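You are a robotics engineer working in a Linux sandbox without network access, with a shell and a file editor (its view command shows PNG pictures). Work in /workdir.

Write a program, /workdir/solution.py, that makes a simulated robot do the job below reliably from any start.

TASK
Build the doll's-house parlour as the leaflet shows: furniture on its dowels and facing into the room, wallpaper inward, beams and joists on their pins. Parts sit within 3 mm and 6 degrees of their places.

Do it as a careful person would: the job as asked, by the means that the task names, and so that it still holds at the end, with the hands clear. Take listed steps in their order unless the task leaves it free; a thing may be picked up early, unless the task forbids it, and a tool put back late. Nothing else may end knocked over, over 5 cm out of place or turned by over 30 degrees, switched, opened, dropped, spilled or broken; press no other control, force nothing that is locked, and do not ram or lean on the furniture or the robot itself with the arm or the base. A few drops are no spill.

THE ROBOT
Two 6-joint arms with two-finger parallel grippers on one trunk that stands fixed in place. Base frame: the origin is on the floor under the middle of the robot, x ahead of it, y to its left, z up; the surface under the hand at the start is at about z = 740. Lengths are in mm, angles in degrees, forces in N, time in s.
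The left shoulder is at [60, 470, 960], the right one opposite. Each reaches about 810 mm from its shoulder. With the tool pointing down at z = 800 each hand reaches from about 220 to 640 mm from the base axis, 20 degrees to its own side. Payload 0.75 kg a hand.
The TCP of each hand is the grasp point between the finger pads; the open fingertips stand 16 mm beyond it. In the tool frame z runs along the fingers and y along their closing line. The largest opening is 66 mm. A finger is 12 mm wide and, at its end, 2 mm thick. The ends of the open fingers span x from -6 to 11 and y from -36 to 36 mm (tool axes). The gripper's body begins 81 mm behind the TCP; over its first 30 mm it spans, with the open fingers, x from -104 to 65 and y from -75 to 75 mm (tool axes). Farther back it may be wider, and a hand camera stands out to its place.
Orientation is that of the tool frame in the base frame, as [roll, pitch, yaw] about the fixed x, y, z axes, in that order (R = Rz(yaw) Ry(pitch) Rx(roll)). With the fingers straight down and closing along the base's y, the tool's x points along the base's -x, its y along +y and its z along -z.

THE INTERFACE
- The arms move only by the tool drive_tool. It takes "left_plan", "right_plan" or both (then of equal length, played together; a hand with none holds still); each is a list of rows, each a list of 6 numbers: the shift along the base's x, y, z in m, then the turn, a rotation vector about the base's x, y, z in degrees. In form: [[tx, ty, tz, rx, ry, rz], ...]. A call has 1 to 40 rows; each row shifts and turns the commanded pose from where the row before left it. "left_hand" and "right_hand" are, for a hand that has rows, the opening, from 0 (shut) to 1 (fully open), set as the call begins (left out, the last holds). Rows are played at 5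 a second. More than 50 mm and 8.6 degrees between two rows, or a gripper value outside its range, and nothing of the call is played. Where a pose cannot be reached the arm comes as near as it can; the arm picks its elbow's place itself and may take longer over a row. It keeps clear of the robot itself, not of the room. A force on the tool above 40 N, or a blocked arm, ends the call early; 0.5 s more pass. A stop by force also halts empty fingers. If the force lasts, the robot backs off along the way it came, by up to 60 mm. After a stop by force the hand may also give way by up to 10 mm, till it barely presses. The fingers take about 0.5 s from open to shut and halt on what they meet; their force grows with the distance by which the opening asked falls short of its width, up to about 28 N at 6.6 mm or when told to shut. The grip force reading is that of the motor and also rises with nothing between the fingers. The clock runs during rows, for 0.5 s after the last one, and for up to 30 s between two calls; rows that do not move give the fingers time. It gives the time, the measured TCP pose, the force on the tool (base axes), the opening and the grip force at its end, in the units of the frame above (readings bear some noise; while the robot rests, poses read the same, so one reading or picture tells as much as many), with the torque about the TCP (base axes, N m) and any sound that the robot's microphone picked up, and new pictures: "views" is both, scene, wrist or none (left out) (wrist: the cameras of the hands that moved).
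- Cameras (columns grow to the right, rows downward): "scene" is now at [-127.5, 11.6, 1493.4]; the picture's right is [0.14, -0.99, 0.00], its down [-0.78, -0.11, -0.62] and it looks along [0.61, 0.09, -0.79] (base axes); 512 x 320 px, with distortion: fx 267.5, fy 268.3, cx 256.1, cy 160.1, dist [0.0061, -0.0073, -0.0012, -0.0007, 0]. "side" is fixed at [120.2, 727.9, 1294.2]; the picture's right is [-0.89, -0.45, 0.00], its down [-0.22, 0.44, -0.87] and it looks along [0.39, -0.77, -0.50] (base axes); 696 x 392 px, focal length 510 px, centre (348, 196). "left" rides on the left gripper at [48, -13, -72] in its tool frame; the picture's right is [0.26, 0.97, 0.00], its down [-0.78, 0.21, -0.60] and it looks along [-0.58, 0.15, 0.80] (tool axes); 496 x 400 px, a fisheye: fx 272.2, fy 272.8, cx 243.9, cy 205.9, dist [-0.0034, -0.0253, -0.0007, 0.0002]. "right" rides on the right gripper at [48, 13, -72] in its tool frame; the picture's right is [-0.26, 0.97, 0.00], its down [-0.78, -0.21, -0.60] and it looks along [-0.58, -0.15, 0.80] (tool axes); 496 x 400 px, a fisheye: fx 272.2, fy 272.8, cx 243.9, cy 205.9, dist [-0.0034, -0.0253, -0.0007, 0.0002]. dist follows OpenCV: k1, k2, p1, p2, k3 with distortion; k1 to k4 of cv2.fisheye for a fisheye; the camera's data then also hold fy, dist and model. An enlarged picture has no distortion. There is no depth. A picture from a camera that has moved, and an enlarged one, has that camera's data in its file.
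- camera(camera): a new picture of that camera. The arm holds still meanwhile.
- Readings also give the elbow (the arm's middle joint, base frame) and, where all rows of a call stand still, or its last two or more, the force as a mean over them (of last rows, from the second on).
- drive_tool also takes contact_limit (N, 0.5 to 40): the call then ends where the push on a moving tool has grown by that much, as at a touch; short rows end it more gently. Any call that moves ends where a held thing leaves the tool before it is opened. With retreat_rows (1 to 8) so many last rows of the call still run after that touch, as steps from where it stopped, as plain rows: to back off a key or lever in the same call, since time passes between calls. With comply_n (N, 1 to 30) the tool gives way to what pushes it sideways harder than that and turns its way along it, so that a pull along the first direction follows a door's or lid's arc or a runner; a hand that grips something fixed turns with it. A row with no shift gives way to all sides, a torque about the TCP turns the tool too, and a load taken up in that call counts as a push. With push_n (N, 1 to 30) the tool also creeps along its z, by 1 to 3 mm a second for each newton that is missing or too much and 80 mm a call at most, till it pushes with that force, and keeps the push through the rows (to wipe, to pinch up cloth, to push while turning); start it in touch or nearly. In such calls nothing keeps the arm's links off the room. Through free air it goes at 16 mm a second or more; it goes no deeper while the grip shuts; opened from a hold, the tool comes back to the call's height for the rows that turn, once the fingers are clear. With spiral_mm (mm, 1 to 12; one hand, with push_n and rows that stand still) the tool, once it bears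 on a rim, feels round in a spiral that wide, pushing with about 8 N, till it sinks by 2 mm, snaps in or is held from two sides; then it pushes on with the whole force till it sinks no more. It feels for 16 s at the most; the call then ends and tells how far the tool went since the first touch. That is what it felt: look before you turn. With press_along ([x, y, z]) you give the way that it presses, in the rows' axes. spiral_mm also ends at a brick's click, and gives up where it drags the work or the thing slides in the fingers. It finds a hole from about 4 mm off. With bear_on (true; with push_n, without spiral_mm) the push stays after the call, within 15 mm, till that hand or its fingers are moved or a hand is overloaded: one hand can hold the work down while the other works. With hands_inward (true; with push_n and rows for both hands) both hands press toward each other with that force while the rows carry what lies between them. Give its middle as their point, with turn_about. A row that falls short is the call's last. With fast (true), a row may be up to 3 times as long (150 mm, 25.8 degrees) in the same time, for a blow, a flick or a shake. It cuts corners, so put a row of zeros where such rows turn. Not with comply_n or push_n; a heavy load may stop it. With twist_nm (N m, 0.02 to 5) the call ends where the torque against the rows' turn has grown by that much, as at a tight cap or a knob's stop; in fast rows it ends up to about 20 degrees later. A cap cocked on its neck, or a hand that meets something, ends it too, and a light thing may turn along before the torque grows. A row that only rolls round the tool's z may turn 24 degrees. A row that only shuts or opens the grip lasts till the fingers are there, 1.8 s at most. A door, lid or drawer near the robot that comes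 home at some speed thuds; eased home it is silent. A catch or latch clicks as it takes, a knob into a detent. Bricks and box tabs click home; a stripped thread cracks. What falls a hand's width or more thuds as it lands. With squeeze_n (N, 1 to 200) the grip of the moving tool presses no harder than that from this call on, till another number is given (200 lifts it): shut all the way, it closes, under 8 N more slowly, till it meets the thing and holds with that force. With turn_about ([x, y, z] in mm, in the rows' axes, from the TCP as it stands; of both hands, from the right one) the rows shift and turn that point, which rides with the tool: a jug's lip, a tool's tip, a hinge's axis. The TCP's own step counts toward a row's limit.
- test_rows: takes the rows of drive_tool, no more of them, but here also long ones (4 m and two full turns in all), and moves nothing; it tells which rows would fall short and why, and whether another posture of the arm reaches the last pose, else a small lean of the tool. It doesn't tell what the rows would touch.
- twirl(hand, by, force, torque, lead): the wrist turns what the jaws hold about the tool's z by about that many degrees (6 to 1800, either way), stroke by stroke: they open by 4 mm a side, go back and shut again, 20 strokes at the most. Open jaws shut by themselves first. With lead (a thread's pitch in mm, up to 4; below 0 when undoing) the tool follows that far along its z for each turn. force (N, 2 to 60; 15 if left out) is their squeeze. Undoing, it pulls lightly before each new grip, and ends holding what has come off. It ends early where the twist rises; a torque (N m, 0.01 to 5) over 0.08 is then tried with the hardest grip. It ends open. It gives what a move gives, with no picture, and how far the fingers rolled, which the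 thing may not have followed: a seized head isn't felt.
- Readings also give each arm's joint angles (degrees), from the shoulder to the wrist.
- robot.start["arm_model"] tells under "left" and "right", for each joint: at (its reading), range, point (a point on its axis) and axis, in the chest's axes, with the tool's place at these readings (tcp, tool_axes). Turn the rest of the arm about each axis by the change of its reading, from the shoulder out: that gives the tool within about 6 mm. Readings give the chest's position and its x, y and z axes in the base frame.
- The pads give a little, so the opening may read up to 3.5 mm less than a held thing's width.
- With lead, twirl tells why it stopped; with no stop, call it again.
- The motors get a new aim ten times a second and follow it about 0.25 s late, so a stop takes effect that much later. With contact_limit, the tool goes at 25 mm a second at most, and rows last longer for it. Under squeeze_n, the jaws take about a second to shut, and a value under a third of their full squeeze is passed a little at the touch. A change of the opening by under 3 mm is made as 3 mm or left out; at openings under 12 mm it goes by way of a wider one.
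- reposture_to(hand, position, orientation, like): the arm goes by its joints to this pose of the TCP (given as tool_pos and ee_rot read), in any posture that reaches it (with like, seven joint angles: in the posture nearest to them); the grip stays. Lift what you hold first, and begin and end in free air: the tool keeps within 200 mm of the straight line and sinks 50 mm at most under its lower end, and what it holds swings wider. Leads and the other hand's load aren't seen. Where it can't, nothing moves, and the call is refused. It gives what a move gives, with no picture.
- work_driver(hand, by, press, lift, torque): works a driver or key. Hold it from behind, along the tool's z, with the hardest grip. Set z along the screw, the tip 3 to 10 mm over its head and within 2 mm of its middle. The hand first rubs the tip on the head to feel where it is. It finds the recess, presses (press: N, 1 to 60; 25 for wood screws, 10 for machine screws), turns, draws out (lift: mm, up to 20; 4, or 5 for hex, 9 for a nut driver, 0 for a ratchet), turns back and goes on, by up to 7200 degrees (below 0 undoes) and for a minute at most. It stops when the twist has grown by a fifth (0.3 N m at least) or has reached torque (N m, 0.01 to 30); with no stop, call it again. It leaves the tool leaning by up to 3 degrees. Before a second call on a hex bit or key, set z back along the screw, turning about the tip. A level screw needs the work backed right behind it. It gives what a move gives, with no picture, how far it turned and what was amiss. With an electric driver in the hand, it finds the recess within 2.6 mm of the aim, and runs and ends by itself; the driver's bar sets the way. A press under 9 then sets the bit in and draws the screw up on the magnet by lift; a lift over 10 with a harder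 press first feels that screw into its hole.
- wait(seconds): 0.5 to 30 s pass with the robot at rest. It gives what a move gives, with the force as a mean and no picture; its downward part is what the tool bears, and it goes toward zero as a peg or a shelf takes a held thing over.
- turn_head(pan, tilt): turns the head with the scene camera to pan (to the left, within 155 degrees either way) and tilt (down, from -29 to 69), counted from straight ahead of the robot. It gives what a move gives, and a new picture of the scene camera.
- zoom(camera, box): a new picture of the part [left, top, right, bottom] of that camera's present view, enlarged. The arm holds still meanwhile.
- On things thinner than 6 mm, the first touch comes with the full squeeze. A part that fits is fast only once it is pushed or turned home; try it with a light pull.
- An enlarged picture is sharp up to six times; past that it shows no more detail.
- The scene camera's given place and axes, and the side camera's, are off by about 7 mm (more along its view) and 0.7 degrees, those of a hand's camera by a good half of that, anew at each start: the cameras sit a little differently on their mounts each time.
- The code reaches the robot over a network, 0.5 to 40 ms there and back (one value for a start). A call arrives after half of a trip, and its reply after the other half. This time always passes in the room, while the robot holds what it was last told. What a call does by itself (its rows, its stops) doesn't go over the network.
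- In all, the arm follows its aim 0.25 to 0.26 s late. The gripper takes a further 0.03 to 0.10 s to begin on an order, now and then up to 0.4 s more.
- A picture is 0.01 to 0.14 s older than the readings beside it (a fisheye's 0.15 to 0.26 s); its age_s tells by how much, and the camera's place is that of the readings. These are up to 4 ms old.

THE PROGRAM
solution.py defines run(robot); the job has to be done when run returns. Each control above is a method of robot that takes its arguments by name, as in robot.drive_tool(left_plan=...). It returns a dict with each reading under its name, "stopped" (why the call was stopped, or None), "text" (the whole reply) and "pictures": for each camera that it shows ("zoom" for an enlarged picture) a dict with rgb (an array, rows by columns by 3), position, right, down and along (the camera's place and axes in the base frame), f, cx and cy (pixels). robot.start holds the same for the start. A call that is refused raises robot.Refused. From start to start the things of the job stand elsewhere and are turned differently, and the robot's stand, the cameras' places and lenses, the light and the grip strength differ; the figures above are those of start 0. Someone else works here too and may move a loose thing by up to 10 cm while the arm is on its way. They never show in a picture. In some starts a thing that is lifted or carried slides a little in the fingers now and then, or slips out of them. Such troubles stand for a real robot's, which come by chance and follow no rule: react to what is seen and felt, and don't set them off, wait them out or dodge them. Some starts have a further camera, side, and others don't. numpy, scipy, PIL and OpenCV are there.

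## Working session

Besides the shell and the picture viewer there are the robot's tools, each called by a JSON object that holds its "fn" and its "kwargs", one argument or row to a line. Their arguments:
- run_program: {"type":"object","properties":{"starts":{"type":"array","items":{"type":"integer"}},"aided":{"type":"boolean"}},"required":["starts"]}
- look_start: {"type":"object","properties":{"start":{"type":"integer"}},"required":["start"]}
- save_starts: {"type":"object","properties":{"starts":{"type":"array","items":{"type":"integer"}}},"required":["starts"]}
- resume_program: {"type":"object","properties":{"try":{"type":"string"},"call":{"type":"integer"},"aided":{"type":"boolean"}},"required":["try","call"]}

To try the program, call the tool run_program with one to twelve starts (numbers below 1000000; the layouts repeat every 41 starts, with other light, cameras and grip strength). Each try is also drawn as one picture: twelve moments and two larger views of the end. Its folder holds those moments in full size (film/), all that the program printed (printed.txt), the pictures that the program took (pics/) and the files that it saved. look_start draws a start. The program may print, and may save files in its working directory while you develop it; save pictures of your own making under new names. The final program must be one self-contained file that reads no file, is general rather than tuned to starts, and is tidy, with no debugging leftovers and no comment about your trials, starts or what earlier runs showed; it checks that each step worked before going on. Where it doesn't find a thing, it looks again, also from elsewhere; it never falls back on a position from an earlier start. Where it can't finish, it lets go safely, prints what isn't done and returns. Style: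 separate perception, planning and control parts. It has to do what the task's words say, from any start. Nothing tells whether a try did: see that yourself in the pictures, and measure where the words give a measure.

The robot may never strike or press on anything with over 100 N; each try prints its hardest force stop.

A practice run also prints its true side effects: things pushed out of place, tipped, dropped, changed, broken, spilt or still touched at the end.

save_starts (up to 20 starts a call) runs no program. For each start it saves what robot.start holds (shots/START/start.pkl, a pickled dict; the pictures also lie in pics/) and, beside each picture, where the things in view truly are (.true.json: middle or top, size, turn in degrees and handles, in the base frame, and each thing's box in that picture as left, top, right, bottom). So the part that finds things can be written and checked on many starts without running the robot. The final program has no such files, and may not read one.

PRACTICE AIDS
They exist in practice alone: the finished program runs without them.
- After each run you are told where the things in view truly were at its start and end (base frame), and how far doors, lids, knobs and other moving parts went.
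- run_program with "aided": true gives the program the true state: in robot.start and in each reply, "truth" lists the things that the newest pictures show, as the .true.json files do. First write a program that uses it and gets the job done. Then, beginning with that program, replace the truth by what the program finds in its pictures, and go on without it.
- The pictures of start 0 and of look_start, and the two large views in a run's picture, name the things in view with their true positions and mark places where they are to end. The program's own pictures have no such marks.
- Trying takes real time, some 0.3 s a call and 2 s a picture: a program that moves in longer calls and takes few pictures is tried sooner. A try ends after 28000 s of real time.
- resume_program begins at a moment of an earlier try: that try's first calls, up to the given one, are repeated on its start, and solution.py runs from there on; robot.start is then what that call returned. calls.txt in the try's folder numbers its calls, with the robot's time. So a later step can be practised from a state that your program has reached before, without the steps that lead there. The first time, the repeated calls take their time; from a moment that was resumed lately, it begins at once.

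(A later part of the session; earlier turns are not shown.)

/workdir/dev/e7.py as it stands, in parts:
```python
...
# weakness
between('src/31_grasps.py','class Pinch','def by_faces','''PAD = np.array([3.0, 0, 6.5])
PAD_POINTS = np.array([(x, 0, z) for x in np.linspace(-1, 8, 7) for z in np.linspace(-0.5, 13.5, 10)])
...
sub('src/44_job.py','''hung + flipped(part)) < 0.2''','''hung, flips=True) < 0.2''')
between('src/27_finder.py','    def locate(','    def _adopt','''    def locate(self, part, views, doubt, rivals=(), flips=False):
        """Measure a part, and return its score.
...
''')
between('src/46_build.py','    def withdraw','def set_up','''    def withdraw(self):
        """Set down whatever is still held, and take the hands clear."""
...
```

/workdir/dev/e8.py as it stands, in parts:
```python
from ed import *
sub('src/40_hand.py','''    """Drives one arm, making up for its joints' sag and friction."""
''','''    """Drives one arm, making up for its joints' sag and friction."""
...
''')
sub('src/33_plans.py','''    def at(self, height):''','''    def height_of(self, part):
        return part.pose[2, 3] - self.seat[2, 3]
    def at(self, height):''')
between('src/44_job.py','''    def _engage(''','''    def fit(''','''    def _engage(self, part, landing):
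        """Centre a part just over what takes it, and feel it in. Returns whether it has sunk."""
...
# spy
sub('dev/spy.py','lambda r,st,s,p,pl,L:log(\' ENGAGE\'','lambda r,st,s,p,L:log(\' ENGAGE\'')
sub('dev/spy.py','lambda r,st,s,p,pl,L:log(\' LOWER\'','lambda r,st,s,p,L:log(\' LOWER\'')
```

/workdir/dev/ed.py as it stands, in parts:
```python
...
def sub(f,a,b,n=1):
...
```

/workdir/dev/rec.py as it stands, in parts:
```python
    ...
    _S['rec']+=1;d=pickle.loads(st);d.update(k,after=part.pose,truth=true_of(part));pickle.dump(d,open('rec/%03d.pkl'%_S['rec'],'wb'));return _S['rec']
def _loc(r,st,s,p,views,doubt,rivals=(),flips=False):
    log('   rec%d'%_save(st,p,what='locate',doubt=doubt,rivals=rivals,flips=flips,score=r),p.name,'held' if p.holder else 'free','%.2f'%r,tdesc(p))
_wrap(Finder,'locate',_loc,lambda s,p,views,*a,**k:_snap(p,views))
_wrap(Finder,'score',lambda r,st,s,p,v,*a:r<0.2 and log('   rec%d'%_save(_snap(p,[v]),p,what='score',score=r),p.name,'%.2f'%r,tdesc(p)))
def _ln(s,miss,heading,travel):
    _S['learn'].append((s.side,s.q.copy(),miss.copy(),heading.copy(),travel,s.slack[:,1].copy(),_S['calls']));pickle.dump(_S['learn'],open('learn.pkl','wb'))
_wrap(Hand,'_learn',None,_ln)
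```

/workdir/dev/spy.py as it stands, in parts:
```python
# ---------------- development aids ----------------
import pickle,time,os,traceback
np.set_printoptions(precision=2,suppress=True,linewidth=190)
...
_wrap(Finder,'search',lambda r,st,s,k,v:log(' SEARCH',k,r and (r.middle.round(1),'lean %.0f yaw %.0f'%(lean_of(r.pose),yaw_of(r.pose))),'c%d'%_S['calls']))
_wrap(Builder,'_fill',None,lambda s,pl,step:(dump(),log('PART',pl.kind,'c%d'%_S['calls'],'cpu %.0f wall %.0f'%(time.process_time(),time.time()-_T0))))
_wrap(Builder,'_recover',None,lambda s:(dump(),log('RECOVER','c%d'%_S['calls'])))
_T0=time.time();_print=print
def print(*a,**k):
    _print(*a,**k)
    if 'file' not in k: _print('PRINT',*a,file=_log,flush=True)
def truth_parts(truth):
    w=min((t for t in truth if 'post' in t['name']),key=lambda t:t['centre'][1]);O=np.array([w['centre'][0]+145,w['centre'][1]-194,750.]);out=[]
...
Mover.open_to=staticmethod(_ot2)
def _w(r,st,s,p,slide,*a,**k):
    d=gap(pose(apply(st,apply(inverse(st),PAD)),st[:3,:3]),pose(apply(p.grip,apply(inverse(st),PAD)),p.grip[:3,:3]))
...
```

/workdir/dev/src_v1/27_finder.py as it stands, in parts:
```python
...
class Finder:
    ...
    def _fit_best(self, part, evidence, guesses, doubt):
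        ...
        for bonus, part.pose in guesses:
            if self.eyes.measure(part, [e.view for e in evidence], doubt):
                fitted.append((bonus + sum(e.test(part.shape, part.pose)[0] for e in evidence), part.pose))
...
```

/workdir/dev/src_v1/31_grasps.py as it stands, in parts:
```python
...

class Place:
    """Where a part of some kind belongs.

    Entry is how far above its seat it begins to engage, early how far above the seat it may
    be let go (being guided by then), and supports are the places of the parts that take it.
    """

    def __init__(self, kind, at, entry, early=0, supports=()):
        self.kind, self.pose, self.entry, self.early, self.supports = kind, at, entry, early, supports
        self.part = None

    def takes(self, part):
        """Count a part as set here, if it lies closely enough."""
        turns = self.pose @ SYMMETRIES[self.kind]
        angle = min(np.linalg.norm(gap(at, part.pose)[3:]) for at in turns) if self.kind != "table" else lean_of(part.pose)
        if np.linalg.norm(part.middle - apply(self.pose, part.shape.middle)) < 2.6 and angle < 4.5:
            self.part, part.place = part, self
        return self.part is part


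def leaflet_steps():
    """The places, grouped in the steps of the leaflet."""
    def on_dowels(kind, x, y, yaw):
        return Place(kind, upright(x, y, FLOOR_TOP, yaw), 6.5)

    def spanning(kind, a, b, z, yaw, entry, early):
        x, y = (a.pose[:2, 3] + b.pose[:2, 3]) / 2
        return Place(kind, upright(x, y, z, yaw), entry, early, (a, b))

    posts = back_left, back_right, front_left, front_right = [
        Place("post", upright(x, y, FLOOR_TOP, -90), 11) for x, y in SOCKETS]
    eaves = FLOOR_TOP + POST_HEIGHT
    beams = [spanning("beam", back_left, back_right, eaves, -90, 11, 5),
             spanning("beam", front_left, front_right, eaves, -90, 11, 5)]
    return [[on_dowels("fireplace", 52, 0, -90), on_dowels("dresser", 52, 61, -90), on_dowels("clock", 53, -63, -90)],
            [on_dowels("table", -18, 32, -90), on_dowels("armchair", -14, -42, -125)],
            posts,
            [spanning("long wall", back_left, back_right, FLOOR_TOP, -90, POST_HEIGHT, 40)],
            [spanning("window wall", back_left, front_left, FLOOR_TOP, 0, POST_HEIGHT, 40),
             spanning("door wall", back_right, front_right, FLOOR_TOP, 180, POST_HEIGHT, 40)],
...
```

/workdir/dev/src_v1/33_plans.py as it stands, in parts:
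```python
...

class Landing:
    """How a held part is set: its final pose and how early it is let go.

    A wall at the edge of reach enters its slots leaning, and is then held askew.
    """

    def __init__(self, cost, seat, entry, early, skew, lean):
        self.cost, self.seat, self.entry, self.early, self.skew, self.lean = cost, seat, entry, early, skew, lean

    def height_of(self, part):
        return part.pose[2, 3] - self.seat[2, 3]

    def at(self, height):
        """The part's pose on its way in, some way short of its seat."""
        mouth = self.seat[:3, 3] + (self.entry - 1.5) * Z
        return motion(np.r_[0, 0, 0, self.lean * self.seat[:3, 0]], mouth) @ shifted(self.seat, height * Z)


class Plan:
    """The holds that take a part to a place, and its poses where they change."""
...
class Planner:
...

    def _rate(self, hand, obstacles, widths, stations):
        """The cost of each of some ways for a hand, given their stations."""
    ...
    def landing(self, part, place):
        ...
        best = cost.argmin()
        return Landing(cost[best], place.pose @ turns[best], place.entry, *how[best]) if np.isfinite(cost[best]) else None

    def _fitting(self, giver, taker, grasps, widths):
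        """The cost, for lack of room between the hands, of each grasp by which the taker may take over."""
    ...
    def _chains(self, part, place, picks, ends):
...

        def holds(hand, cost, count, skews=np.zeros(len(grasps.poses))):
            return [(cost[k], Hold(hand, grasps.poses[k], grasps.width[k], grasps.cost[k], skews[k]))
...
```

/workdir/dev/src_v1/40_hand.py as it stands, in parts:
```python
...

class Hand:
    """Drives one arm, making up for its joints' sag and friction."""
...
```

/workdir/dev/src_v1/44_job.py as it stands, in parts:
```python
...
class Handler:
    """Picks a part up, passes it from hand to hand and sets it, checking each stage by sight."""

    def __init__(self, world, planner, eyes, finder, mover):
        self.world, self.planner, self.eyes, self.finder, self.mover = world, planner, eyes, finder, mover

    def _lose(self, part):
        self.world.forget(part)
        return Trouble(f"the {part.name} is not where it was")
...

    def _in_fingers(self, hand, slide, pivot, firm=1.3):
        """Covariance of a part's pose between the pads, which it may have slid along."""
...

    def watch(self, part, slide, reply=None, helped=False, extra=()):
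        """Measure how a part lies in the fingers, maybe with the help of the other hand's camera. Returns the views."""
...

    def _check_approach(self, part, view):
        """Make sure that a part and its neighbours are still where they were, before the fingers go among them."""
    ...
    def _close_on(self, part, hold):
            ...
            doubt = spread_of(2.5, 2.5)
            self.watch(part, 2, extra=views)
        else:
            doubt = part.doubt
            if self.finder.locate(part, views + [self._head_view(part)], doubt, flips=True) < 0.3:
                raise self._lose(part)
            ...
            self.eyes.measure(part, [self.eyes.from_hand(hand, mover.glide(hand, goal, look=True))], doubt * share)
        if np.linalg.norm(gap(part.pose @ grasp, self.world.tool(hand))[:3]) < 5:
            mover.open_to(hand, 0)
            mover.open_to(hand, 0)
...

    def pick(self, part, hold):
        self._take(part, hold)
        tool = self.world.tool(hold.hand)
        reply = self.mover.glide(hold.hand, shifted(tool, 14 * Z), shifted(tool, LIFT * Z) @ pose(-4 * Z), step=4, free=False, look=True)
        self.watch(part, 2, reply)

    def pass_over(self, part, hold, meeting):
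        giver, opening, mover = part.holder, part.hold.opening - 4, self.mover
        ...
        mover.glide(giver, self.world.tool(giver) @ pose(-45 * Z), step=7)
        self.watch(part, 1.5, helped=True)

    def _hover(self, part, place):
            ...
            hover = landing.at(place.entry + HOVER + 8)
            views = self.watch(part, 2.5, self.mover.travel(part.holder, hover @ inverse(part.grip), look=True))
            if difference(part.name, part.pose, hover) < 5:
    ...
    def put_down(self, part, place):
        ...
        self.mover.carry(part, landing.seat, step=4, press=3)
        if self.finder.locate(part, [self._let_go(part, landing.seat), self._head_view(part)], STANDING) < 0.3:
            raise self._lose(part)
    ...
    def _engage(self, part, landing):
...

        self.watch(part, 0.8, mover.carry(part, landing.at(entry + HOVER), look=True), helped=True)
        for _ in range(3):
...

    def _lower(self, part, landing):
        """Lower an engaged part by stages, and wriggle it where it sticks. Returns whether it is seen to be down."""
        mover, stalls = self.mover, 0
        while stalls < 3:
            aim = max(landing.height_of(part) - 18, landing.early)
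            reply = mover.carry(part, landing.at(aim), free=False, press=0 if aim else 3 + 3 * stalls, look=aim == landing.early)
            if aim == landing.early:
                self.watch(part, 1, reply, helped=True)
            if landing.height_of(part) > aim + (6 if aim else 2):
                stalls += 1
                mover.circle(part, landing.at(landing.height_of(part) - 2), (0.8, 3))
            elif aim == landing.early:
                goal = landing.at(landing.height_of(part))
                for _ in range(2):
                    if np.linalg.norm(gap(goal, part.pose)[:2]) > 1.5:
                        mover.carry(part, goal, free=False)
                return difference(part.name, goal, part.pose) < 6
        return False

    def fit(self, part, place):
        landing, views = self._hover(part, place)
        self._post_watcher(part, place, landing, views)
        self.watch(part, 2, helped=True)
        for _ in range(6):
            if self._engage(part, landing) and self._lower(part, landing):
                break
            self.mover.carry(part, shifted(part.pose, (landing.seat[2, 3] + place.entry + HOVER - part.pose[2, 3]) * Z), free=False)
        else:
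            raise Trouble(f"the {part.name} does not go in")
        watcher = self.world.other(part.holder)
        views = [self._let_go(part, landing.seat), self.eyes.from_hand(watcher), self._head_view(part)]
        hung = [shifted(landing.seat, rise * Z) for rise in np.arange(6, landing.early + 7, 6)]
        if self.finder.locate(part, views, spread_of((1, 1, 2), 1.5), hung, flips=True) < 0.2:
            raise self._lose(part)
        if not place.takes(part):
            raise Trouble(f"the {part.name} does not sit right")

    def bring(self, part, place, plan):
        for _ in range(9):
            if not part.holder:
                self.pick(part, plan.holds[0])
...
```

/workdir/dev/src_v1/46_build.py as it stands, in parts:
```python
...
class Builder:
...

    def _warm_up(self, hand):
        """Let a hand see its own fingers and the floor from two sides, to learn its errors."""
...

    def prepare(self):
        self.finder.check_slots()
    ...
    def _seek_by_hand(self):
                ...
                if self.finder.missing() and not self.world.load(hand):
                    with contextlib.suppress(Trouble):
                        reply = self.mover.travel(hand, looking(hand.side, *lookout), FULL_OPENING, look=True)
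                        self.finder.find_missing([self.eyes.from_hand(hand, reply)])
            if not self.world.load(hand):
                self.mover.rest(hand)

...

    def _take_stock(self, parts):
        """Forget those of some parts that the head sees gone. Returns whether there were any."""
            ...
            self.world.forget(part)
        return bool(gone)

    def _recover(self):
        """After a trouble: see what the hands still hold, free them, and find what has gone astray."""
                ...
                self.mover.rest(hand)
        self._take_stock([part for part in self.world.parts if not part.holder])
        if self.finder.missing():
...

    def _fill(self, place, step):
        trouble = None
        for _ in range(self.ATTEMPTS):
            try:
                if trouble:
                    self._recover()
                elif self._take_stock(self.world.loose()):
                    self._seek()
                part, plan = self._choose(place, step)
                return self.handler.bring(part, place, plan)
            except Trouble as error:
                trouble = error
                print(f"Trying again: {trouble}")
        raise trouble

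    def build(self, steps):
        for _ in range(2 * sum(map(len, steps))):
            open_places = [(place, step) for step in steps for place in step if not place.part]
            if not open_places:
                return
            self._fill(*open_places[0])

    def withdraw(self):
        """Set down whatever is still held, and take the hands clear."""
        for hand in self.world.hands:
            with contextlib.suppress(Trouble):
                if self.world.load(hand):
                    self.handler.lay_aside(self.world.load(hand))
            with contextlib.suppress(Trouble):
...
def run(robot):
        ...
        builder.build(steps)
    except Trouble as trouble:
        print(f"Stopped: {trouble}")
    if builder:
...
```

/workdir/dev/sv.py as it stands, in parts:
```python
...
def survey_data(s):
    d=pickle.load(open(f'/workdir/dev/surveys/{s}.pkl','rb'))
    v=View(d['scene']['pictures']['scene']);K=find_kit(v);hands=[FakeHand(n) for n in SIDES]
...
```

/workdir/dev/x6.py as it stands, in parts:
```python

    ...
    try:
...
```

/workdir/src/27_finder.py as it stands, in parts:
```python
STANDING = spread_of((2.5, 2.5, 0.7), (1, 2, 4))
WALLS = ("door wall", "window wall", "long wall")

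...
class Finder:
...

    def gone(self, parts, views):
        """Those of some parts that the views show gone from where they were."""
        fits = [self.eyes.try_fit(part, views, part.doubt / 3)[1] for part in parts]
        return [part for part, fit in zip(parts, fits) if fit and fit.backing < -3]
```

```bash
cd /workdir; cat > /tmp/e.py <<'EOF'
import sys; sys.path.insert(0,'/workdir/dev')
from ed import *
J='src/44_job.py'
between(J,'    def watch(','    def _check_approach','''    def watch(self, part, reply=None, helped=False, extra=()):
        """Measure how a part lies in the fingers, maybe with the help of the other hand's camera. Returns the views."""
        hand = part.holder
        if not self.holds(part):
            raise Trouble(f"the {part.name} has slipped from the {hand.name} hand")
        views = [self.eyes.from_hand(hand, reply), self._head_view(part), *extra]
        if helped:
            views.append(self.eyes.from_hand(self.world.other(hand)))
        tool, thought = self.world.tool(hand), part.pose
        closing, pads = tool[:3, 1], apply(tool, PAD)
        for slides in self.SLIDES:
            rivals = [motion(np.r_[drop * (closing[2] * closing - Z), angle * closing], pads) @ thought for angle, drop in slides]
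            sighting = self.finder.locate(part, views, self._in_fingers(part, part.pose, 0.9),
                                          [(at, self._in_fingers(part, at, 3.5)) for at in rivals])
            if sighting.clear:
                break
        if sighting.absent:
            raise Trouble(f"the {part.name} does not show in the {hand.name} hand")
        return views

''')
between(J,'    def _in_fingers(','    def holds','''    def _in_fingers(self, part, at, slide):
        """Covariance of a held part's pose, given how far it may have slid along the pads."""
        tool = self.world.tool(part.holder)
        axes = np.kron(np.eye(2), tool[:3, :3])
        local = spread_of((slide, 0.65, slide), (1.3, 1.5 * slide, 1.3))
        return repivot(axes @ local @ axes.T, apply(tool, PAD), apply(at, part.shape.middle))

''')
sub(J,'''by sight."""

    def __init__''','''by sight."""

    # How a part may have slid in the fingers, as (angle, drop): the likely ways, and the others.
    SLIDES = ([(0, 0), (-13, 2), (13, 2), (0, 7), (-13, 7), (13, 7)],
              [(0, 16), (0, 26), *itertools.product((-28, 28, -44, 44, -62, 62), (0, 12))])

    def __init__''')
sub(J,'self.watch(part, 2, extra=views)','self.watch(part, extra=views)')
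sub(J,'doubt, flips=True) < 0.3:','doubt, flips=True).absent:')
sub(J,'self.eyes.measure(part, [','self.finder.locate(part, [')
sub(J,'''        if np.linalg.norm(gap(part.pose @ grasp, self.world.tool(hand))[:3]) < 5:
''','''        reached = inverse(part.pose) @ self.world.tool(hand) @ skewing(-hold.skew)
        off = apply(inverse(hold.grasp) @ reached, PAD)[1]
        if abs(off) < 5 and weakness_of(part.name, (reached @ pose(-off * Y))[None], hold.width)[0] < hold.weakness + 3:
''')
between(J,'    def pick(','    def pass_over','''    def pick(self, part, hold):
        self._take(part, hold)
        tool, rise = self.world.tool(hold.hand), self.planner.way_out(part)
        self.watch(part, self.mover.glide(hold.hand, shifted(tool, (rise - 14) * Z), shifted(tool, rise * Z) @ pose(-4 * Z),
                                          step=4, free=False, look=True))

''')
sub(J,'self.watch(part, 1.5, helped=True)','self.watch(part, helped=True)')
sub(J,'self.watch(part, 2.5, self.mover','self.watch(part, self.mover')
sub(J,'STANDING) < 0.3:','STANDING).absent:')
sub(J,'self.watch(part, 0.8, mover','self.watch(part, mover')
between(J,'    def _lower(','    def bring','''    def _lower(self, part, landing):
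        """Lower an engaged part by stages, and wriggle it where it sticks. Returns whether it is seen to be down."""
        mover, stalls = self.mover, 0
        while stalls < 3:
            aim = max(landing.height_of(part) - 14, landing.early)
            limit = aim + (5 if aim else 2)
            mover.carry(part, landing.at(aim), free=False, press=0 if aim else 3 + 3 * stalls)
            if aim == landing.early or landing.height_of(part) > limit:
                self.watch(part, helped=True)
            if landing.height_of(part) > limit:
                stalls += 1
                mover.circle(part, landing.at(landing.height_of(part) - 1), (0.8, 3))
            elif aim == landing.early:
                goal = landing.at(landing.height_of(part))
                for _ in range(2):
                    if np.linalg.norm(gap(goal, part.pose)[:2]) > 1.5:
                        mover.carry(part, goal, free=False)
                return difference(part.name, goal, part.pose) < 6
        return False

    def fit(self, part, place):
        landing, views = self._hover(part, place)
        self._post_watcher(part, place, landing, views)
        self.watch(part, helped=True)
        for _ in range(6):
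            if self._engage(part, landing) and self._lower(part, landing):
                break
            heights = np.arange(min(landing.height_of(part) + 6, place.entry), place.entry + 1, 20)
            self.mover.carry(part, *map(landing.at, heights), landing.at(place.entry + HOVER), free=False)
        else:
            raise Trouble(f"the {part.name} does not go in")
        watcher = self.world.other(part.holder)
        views = [self._let_go(part, landing.seat), self.eyes.from_hand(watcher), self._head_view(part)]
        hung = [(shifted(landing.seat, rise * Z), SEATED) for rise in np.arange(6, landing.early + 7, 6)]
        if self.finder.locate(part, views, SEATED, hung, flips=True).absent:
            raise self._lose(part)
        if not place.takes(part):
            raise Trouble(f"the {part.name} does not sit right")

    def inspect(self, part):
        """Measure a part that lies free, with the head and each free hand from its best vantage. Returns a Sighting."""
        world, views = self.world, [self._head_view(part)]
        for hand in world.hands:
            vantages = [] if world.load(hand) else self.planner.vantages(hand, part.middle, [world.tool(world.other(hand))])
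            if vantages:
                with contextlib.suppress(Trouble):
                    vantage = self.eyes.best_vantage(hand, vantages, part, views)
                    views.append(self.eyes.from_hand(hand, self.mover.travel(hand, vantage, FULL_OPENING, look=True)))
                    self.mover.rest(hand)
        return self.finder.locate(part, views, SEATED, [(part.pose, 3 * SEATED + STANDING)])

''')
sub('src/27_finder.py','WALLS = (','SEATED = spread_of((1, 1, 2), 1.5)\nWALLS = (')
between('src/27_finder.py','    def gone(',None,'''    def gone(self, parts, views):
        """Those of some parts that the views show gone from where they were, or out of their places."""
        fits = [self.eyes.try_fit(part, views, SEATED if part.place else part.doubt / 3) for part in parts]
        return [part for part, (at, fit) in zip(parts, fits)
                if fit and (fit.backing < -3 or fit.backing > 4 and part.place and not part.place.suits(at, 1.5))]
''')
G='src/31_grasps.py'
between(G,'class Place:','def leaflet_steps','''class Place:
    """Where a part of some kind belongs.

    Entry is how far above its seat it begins to engage, early how far above the seat it may
    be let go (being guided by then), and aside how it is steered round things on its way down.
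    """

    def __init__(self, kind, at, entry, early=0, aside=0 * X):
        self.kind, self.pose, self.entry, self.early, self.aside = kind, at, entry, early, aside
        self.part = None

    def suits(self, at, leniency=1.0):
        """Whether a part at some pose lies closely enough."""
        turns, middle = self.pose @ SYMMETRIES[self.kind], SHAPES[self.kind].middle
        angle = min(np.linalg.norm(gap(turned, at)[3:]) for turned in turns) if self.kind != "table" else lean_of(at)
        off = apply(at, middle) - apply(self.pose, middle)
        return np.linalg.norm([*off[:2], max(off[2], 0)]) < 2.6 * leniency and angle < 4.5 * leniency

    def takes(self, part):
        """Count a part as set here, if it suits."""
        if self.suits(part.pose):
            self.part, part.place = part, self
        return self.part is part


''')
between(G,'def leaflet_steps','PAD = ','''def leaflet_steps():
    """The places, grouped in the steps of the leaflet."""
    def on_dowels(kind, x, y, yaw):
        return Place(kind, upright(x, y, FLOOR_TOP, yaw), 6.5)

    def in_slots(kind, x, y, yaw, aside=0 * X):
        return Place(kind, upright(x, y, FLOOR_TOP, yaw), POST_HEIGHT, 40, aside)

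    eaves = FLOOR_TOP + POST_HEIGHT
    return [[on_dowels("fireplace", 52, 0, -90), on_dowels("dresser", 52, 61, -90), on_dowels("clock", 53, -63, -90)],
            [on_dowels("table", -18, 32, -90), on_dowels("armchair", -14, -42, -125)],
            [Place("post", upright(x, y, FLOOR_TOP, -90), 11) for x, y in SOCKETS],
            [in_slots("long wall", 65, 0, -90, 1.8 * X)],
            [in_slots("window wall", 0, 100, 0), in_slots("door wall", 0, -100, 180)],
            [Place("beam", upright(x, 0, eaves, -90), 11, 5) for x in (65, -65)],
            [Place("joist", upright(0, y, eaves + BEAM_HEIGHT, 0), 9.4, 3) for y in (36, -36)]]


''')
P='src/33_plans.py'
between(P,'class Landing:','class Plan:','''class Landing:
    """How a held part is set in a place: its final pose and how early it is let go."""

    def __init__(self, cost, place, seat, early, skew, lean):
        self.cost, self.seat, self.early, self.skew, self.lean = cost, seat, early, skew, lean
        self.entry, self.aside = place.entry, place.aside

    def height_of(self, part):
        return part.pose[2, 3] - self.seat[2, 3]

    def at(self, height):
        """The part's pose on its way in, some way short of its seat."""
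        return shifted(self.seat, height * Z + self.aside * np.interp(height / self.entry, (0.2, 0.4, 0.85, 0.95), (0, 1, 1, 0)))


''')
sub(P,'Landing(cost[best], place.pose @ turns[best], place.entry, *how[best])','Landing(cost[best], place, place.pose @ turns[best], *how[best])')
sub(P,'    def _fitting(','''    def way_out(self, part):
        """How far a part has to be lifted to come clear of what it stands in."""
        rises = np.arange(LIFT, 135, 5)
        clear = self.obstacles([part]).clearance(part.shape.blocks, np.array([shifted(part.pose, (r - 8) * Z) for r in rises]), 3)
        return rises[np.argmax(clear > 1.5)]

    def _fitting(''')
B='src/46_build.py'
between(B,'    def _warm_up','    def prepare','''    def _look_from(self, hand, lookout, opening=FULL_OPENING):
        """Take a hand to a lookout, or as near to it from its own side as it can go."""
        for retreat in (0, 50, 100, 150):
            tool = shifted(looking(hand.side, *lookout), retreat * np.array([-0.2, hand.side, 0]))
            if self.planner.comfortable(hand, tool):
                with contextlib.suppress(Trouble):
                    return self.mover.travel(hand, tool, opening, look=True)
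        raise Trouble(f"the {hand.name} hand cannot reach its lookout")

    def _warm_up(self, hand):
        """Let a hand see its own fingers and the floor from two sides, to learn its errors."""
        replies = [self._look_from(hand, (-75, 75, 200, 30, 25))]
        replies += [self.mover.open_to(hand, opening, look=True) for opening in (40, 18)]
        self.eyes.calibrate(hand, replies)
        self.eyes.from_hand(hand, replies[-1])
        with contextlib.suppress(Trouble):
            self.eyes.from_hand(hand, self._look_from(hand, (-100, 130, 210, 70, 35), 50))
        self.mover.rest(hand)

''')
sub(B,'''                        reply = self.mover.travel(hand, looking(hand.side, *lookout), FULL_OPENING, look=True)
                        self.finder.find_missing([self.eyes.from_hand(hand, reply)])
''','''                        self.finder.find_missing([self.eyes.from_hand(hand, self._look_from(hand, lookout))])
''')
between(B,'    def _take_stock','    def _recover','''    def _take_stock(self):
        """Forget the parts that the head sees gone; those that were set get a closer look first. Returns whether any were."""
        parts, gone = [part for part in self.world.parts if not part.holder], []
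        for band in (-1, 0, 1):
            group = [part for part in parts if np.clip(round(part.middle[1] / 280), -1, 1) == band]
            if group:
                gone += self.finder.gone(group, [self.eyes.from_head(np.vstack([apply(p.pose, p.shape.points) for p in group]))])
        for part in gone:
            if not part.place or self.handler.inspect(part).absent:
                self.world.forget(part)
            elif not part.place.suits(part.pose, 1.3):
                self.world.unseat(part)
        return len(self.world.parts) < len(parts) + sum(bool(self.world.load(hand)) for hand in self.world.hands)

    def _is_filled(self, place):
        """Whether a closer look shows that some part lies in a place after all."""
        for part in self.world.loose():
            if part.name == place.kind and place.suits(part.pose, 3):
                if self.handler.inspect(part).absent:
                    self.world.forget(part)
                elif place.takes(part):
                    return True
        return False

''')
sub(B,'self._take_stock([part for part in self.world.parts if not part.holder])','self._take_stock()')
between(B,'    def _fill','    def withdraw','''    def _fill(self, place, step):
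        """One try at a place."""
        if not self._is_filled(place):
            part, plan = self._choose(place, step)
            self.handler.bring(part, place, plan)

    def build(self, steps):
        """Fill the first open place, again and again, until a last look shows none."""
        tries, troubled = {place: 0 for step in steps for place in step}, False
        while True:
            try:
                if troubled or all(place.part for place in tries):
                    self._recover()
                elif self._take_stock():
                    self._seek()
            except MISHAPS as mishap:
                print(f"While looking round: {mishap}")
            place, step = next(((place, step) for step in steps for place in step if not place.part), (None, None))
            if place is None or tries[place] >= self.ATTEMPTS:
                return
            tries[place], troubled = tries[place] + 1, False
            try:
                self._fill(place, step)
            except MISHAPS as mishap:
                troubled = True
                print(f"At the {place.kind}: {mishap}")

''')
sub(B,'''    except Trouble as trouble:
        print(f"Stopped: {trouble}")''','''    except MISHAPS as mishap:
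        print(f"Stopped: {mishap}")''')
sub(B,'with contextlib.suppress(Trouble):\n                if self.world.load','with contextlib.suppress(*MISHAPS):\n                if self.world.load')
sub(B,'with contextlib.suppress(Trouble):\n                self.mover.rest(hand)\n\n\n','with contextlib.suppress(*MISHAPS):\n                self.mover.rest(hand)\n\n\n')
sub('src/40_hand.py','class Hand:','''# Besides troubles, a fit or a hull may fail on a picture or a pose that makes no sense.
MISHAPS = (Trouble, ValueError, IndexError, RuntimeError, cv2.error)


class Hand:''')
sub(P,'    def _rate(','''    def comfortable(self, hand, tool):
        space = self.space(hand)
        return strain(hand.side, space.joints(tool), space.bend) < 3

    def _rate(''')
EOF
python3 /tmp/e.py; grep -n "supports" src/*.py; dev/lg.sh 027 42 | tail -8; dev/lg.sh 027 58 | tail -8
```

```text
 measure#47 dresser d [-0.08 -0.15 -0.03 0.16 0.26 0.3] ('sh 0.82', [202]) [0.6 0.44 0.67 0.22 0.26 0.29] at [-92.33 -274.82 -0.03] lean 0.3 yaw -89.7
 measure#48 dresser d [-1.22 -0.89 -0.07 0.16 0.27 -13.22] ('sh 0.82', [200]) [0.6 0.44 0.67 0.23 0.26 0.29] at [-92.29 -274.81 -0.07] lean 0.3 yaw -89.6
 measure#49 dresser d [-2.76 -1.27 0.06 -0.18 2.96 0.2] ('sh 0.62', [94]) [0.6 0.45 0.67 0.25 0.29 0.39] at [-92.39 -275.44 0.06] lean 3.0 yaw 90.2
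 measure#50 dresser d [-2.78 0.1 -0.21 0.25 0.03 0.82] ('sh 0.53', [81]) [0.61 0.45 0.67 0.26 0.35 0.4] at [-91.94 -275.12 78.69] lean 179.8 yaw -89.2
 measure#51 dresser d [-0.98 -2. -0. 0.89 -1.13 -0.56] ('sh 0.39', [58]) [0.62 0.46 0.67 0.29 0.37 0.41] at [-90.13 -274.49 78.9] lean 178.6 yaw -76.9
 SEARCH dresser (array([-92.1, -274.9, 39.4]), 'lean 0 yaw -90') c13
PRINT Stopped: no clear way for the left hand
PRINT ['fireplace', 'dresser', 'clock', 'table', 'armchair', 'post', 'post', 'post', 'post', 'long wall', 'window wall', 'door wall', 'beam', 'beam', 'joist', 'joist'] c13 cpu 30 wall 85
 measure#47 dresser d [-0.41 1.15 -0.81 1.08 -0.5 -1.77] ('sh 0.66', [99]) [0.66 0.58 0.67 0.43 0.35 0.42] at [-75.16 -488.45 1.48] lean 94.2 yaw 154.6
 measure#48 dresser d [-1.15 2.46 -0.09 0.04 0.1 2.63] ('sh 0.75', [114]) [0.66 0.57 0.66 0.36 0.32 0.33] at [-44.01 -415.33 -1.19] lean 90.0 yaw -21.0
 measure#49 dresser d [0.64 0.37 -1.53 -1.99 0.91 -1.44] ('sh 0.65', [95]) [0.66 0.58 0.67 0.44 0.33 0.46] at [-45.81 -414.46 0.75] lean 93.2 yaw -17.8
 measure#50 dresser d [-3.39 0.29 0. 0.01 0.08 -4.6] ('sh 0.72', [107]) [0.66 0.57 0.67 0.38 0.32 0.35] at [-72.31 -488.91 -1.1] lean 90.0 yaw 159.1
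 measure#51 dresser d [1.89 0.61 -0.87 0.59 -0.88 4.37] ('sh 0.64', [93]) [0.67 0.58 0.67 0.47 0.37 0.47] at [-74.49 -487.43 1.41] lean 94.4 yaw 154.4
 SEARCH dresser (array([-58.2, -452.2, -1.2]), 'lean 90 yaw -21') c13
PRINT Stopped: no clear way for the left hand
PRINT ['fireplace', 'dresser', 'clock', 'table', 'armchair', 'post', 'post', 'post', 'post', 'long wall', 'window wall', 'door wall', 'beam', 'beam', 'joist', 'joist'] c13 cpu 30 wall 82
```

```bash
cd /workdir; cat > /tmp/e.py <<'EOF'
import sys; sys.path.insert(0,'/workdir/dev')
from ed import *
B='src/46_build.py'
sub(B,"        return len(self.world.parts) < len(parts) + sum(bool(self.world.load(hand)) for hand in self.world.hands)\n","        return bool(gone)\n")
between('dev/rec.py','def _loc(','def _ln','''def _loc(r,st,s,p,views,doubt,rivals=(),flips=False):
    t=true_of(p);bad=t is not None and t['age']<2 and (np.linalg.norm(p.middle-t['centre'])>2.5 or abs(lean_of(p.pose)-t['tilt'])>3.5)
    if bad or not r.clear: log('   rec%d'%_save(st,p,what='locate',doubt=doubt,rivals=rivals,flips=flips),p.name,'BAD'*int(bad),'' if r.clear else 'ABSENT' if r.absent else 'faint')
_wrap(Finder,'locate',_loc,lambda s,p,views,*a,**k:_snap(p,views))
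def _gn(r,st,s,ps,views):
    for p in r: log('   rec%d'%_save(_snap(p,views),p,what='gone'),p.name,'GONE',tdesc(p))
_wrap(Finder,'gone',_gn)
''')
sub('dev/spy.py','def _w(r,st,s,p,slide,*a,**k):','def _w(r,st,s,p,*a,**k):')
sub('dev/spy.py',"_wrap(Builder,'_recover'","_wrap(Handler,'inspect',lambda r,st,s,p:log(' INSPECT',p.name,r.__dict__,p.pose[:3,3],'c%d'%_S['calls']))\n_wrap(Builder,'_recover'")
sub('dev/spy.py',"_wrap(Builder,'_fill',None,lambda s,pl,step:(dump(),log(","_wrap(Builder,'_fill',None,lambda s,pl,step:(dump(),log(")
sub('dev/spy.py',"    if 'file' not in k: _print('PRINT',*a,file=_log,flush=True)","    if 'file' not in k: _print('PRINT',*a,file=_log,flush=True)\n    if sys.exc_info()[0] not in (None,Trouble): log(traceback.format_exc())")
sub('dev/spy.py',"import pickle,","import sys,pickle,")
EOF
python3 /tmp/e.py; ./build.sh dev/spy.py dev/state.py dev/rec.py dev/x6.py; python3 -c "
import ast,builtins,sys
src=open('solution.py').read();t=ast.parse(src)
names=set(dir(builtins))
for n in ast.walk(t):
    if isinstance(n,(ast.FunctionDef,ast.ClassDef)): names.add(n.name)
    elif isinstance(n,ast.Name) and isinstance(n.ctx,ast.Store): names.add(n.id)
    elif isinstance(n,ast.arg): names.add(n.arg)
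    elif isinstance(n,ast.alias): names.add(n.asname or n.name)
    elif isinstance(n,ast.ExceptHandler): names.add(n.name)
print({n.id for n in ast.walk(t) if isinstance(n,ast.Name) and n.id not in names})
"; grep -n "\.measure\|\.score\b" solution.py; ls dev/origin.txt; cat > dev/chk.py <<'EOF'
import ast,builtins,sys
src=open('/workdir/solution.py').read();t=ast.parse(src)
names=set(dir(builtins));attrs=set();used=set()
for n in ast.walk(t):
    if isinstance(n,(ast.FunctionDef,ast.ClassDef)): names.add(n.name)
    elif isinstance(n,ast.Name): (names if isinstance(n.ctx,ast.Store) else used).add(n.id)
    elif isinstance(n,ast.arg): names.add(n.arg)
    elif isinstance(n,ast.alias): names.add(n.asname or n.name)
    elif isinstance(n,ast.ExceptHandler): names.add(n.name)
    elif isinstance(n,ast.Attribute): (attrs if isinstance(n.ctx,ast.Store) else used).add(n.attr)
print('undefined',{n.id for n in ast.walk(t) if isinstance(n,ast.Name) and n.id not in names})
print('unused',sorted(n for n in (names|attrs)-used-set(dir(builtins)) if n and not n.startswith('__')))
EOF
python3 dev/chk.py
```

```text
set()
undefined set()
unused ['WALL_HEIGHT', '_', '_reply', 'ps', 'truth_parts', 'wrap']
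ls: cannot access 'dev/origin.txt': No such file or directory
```

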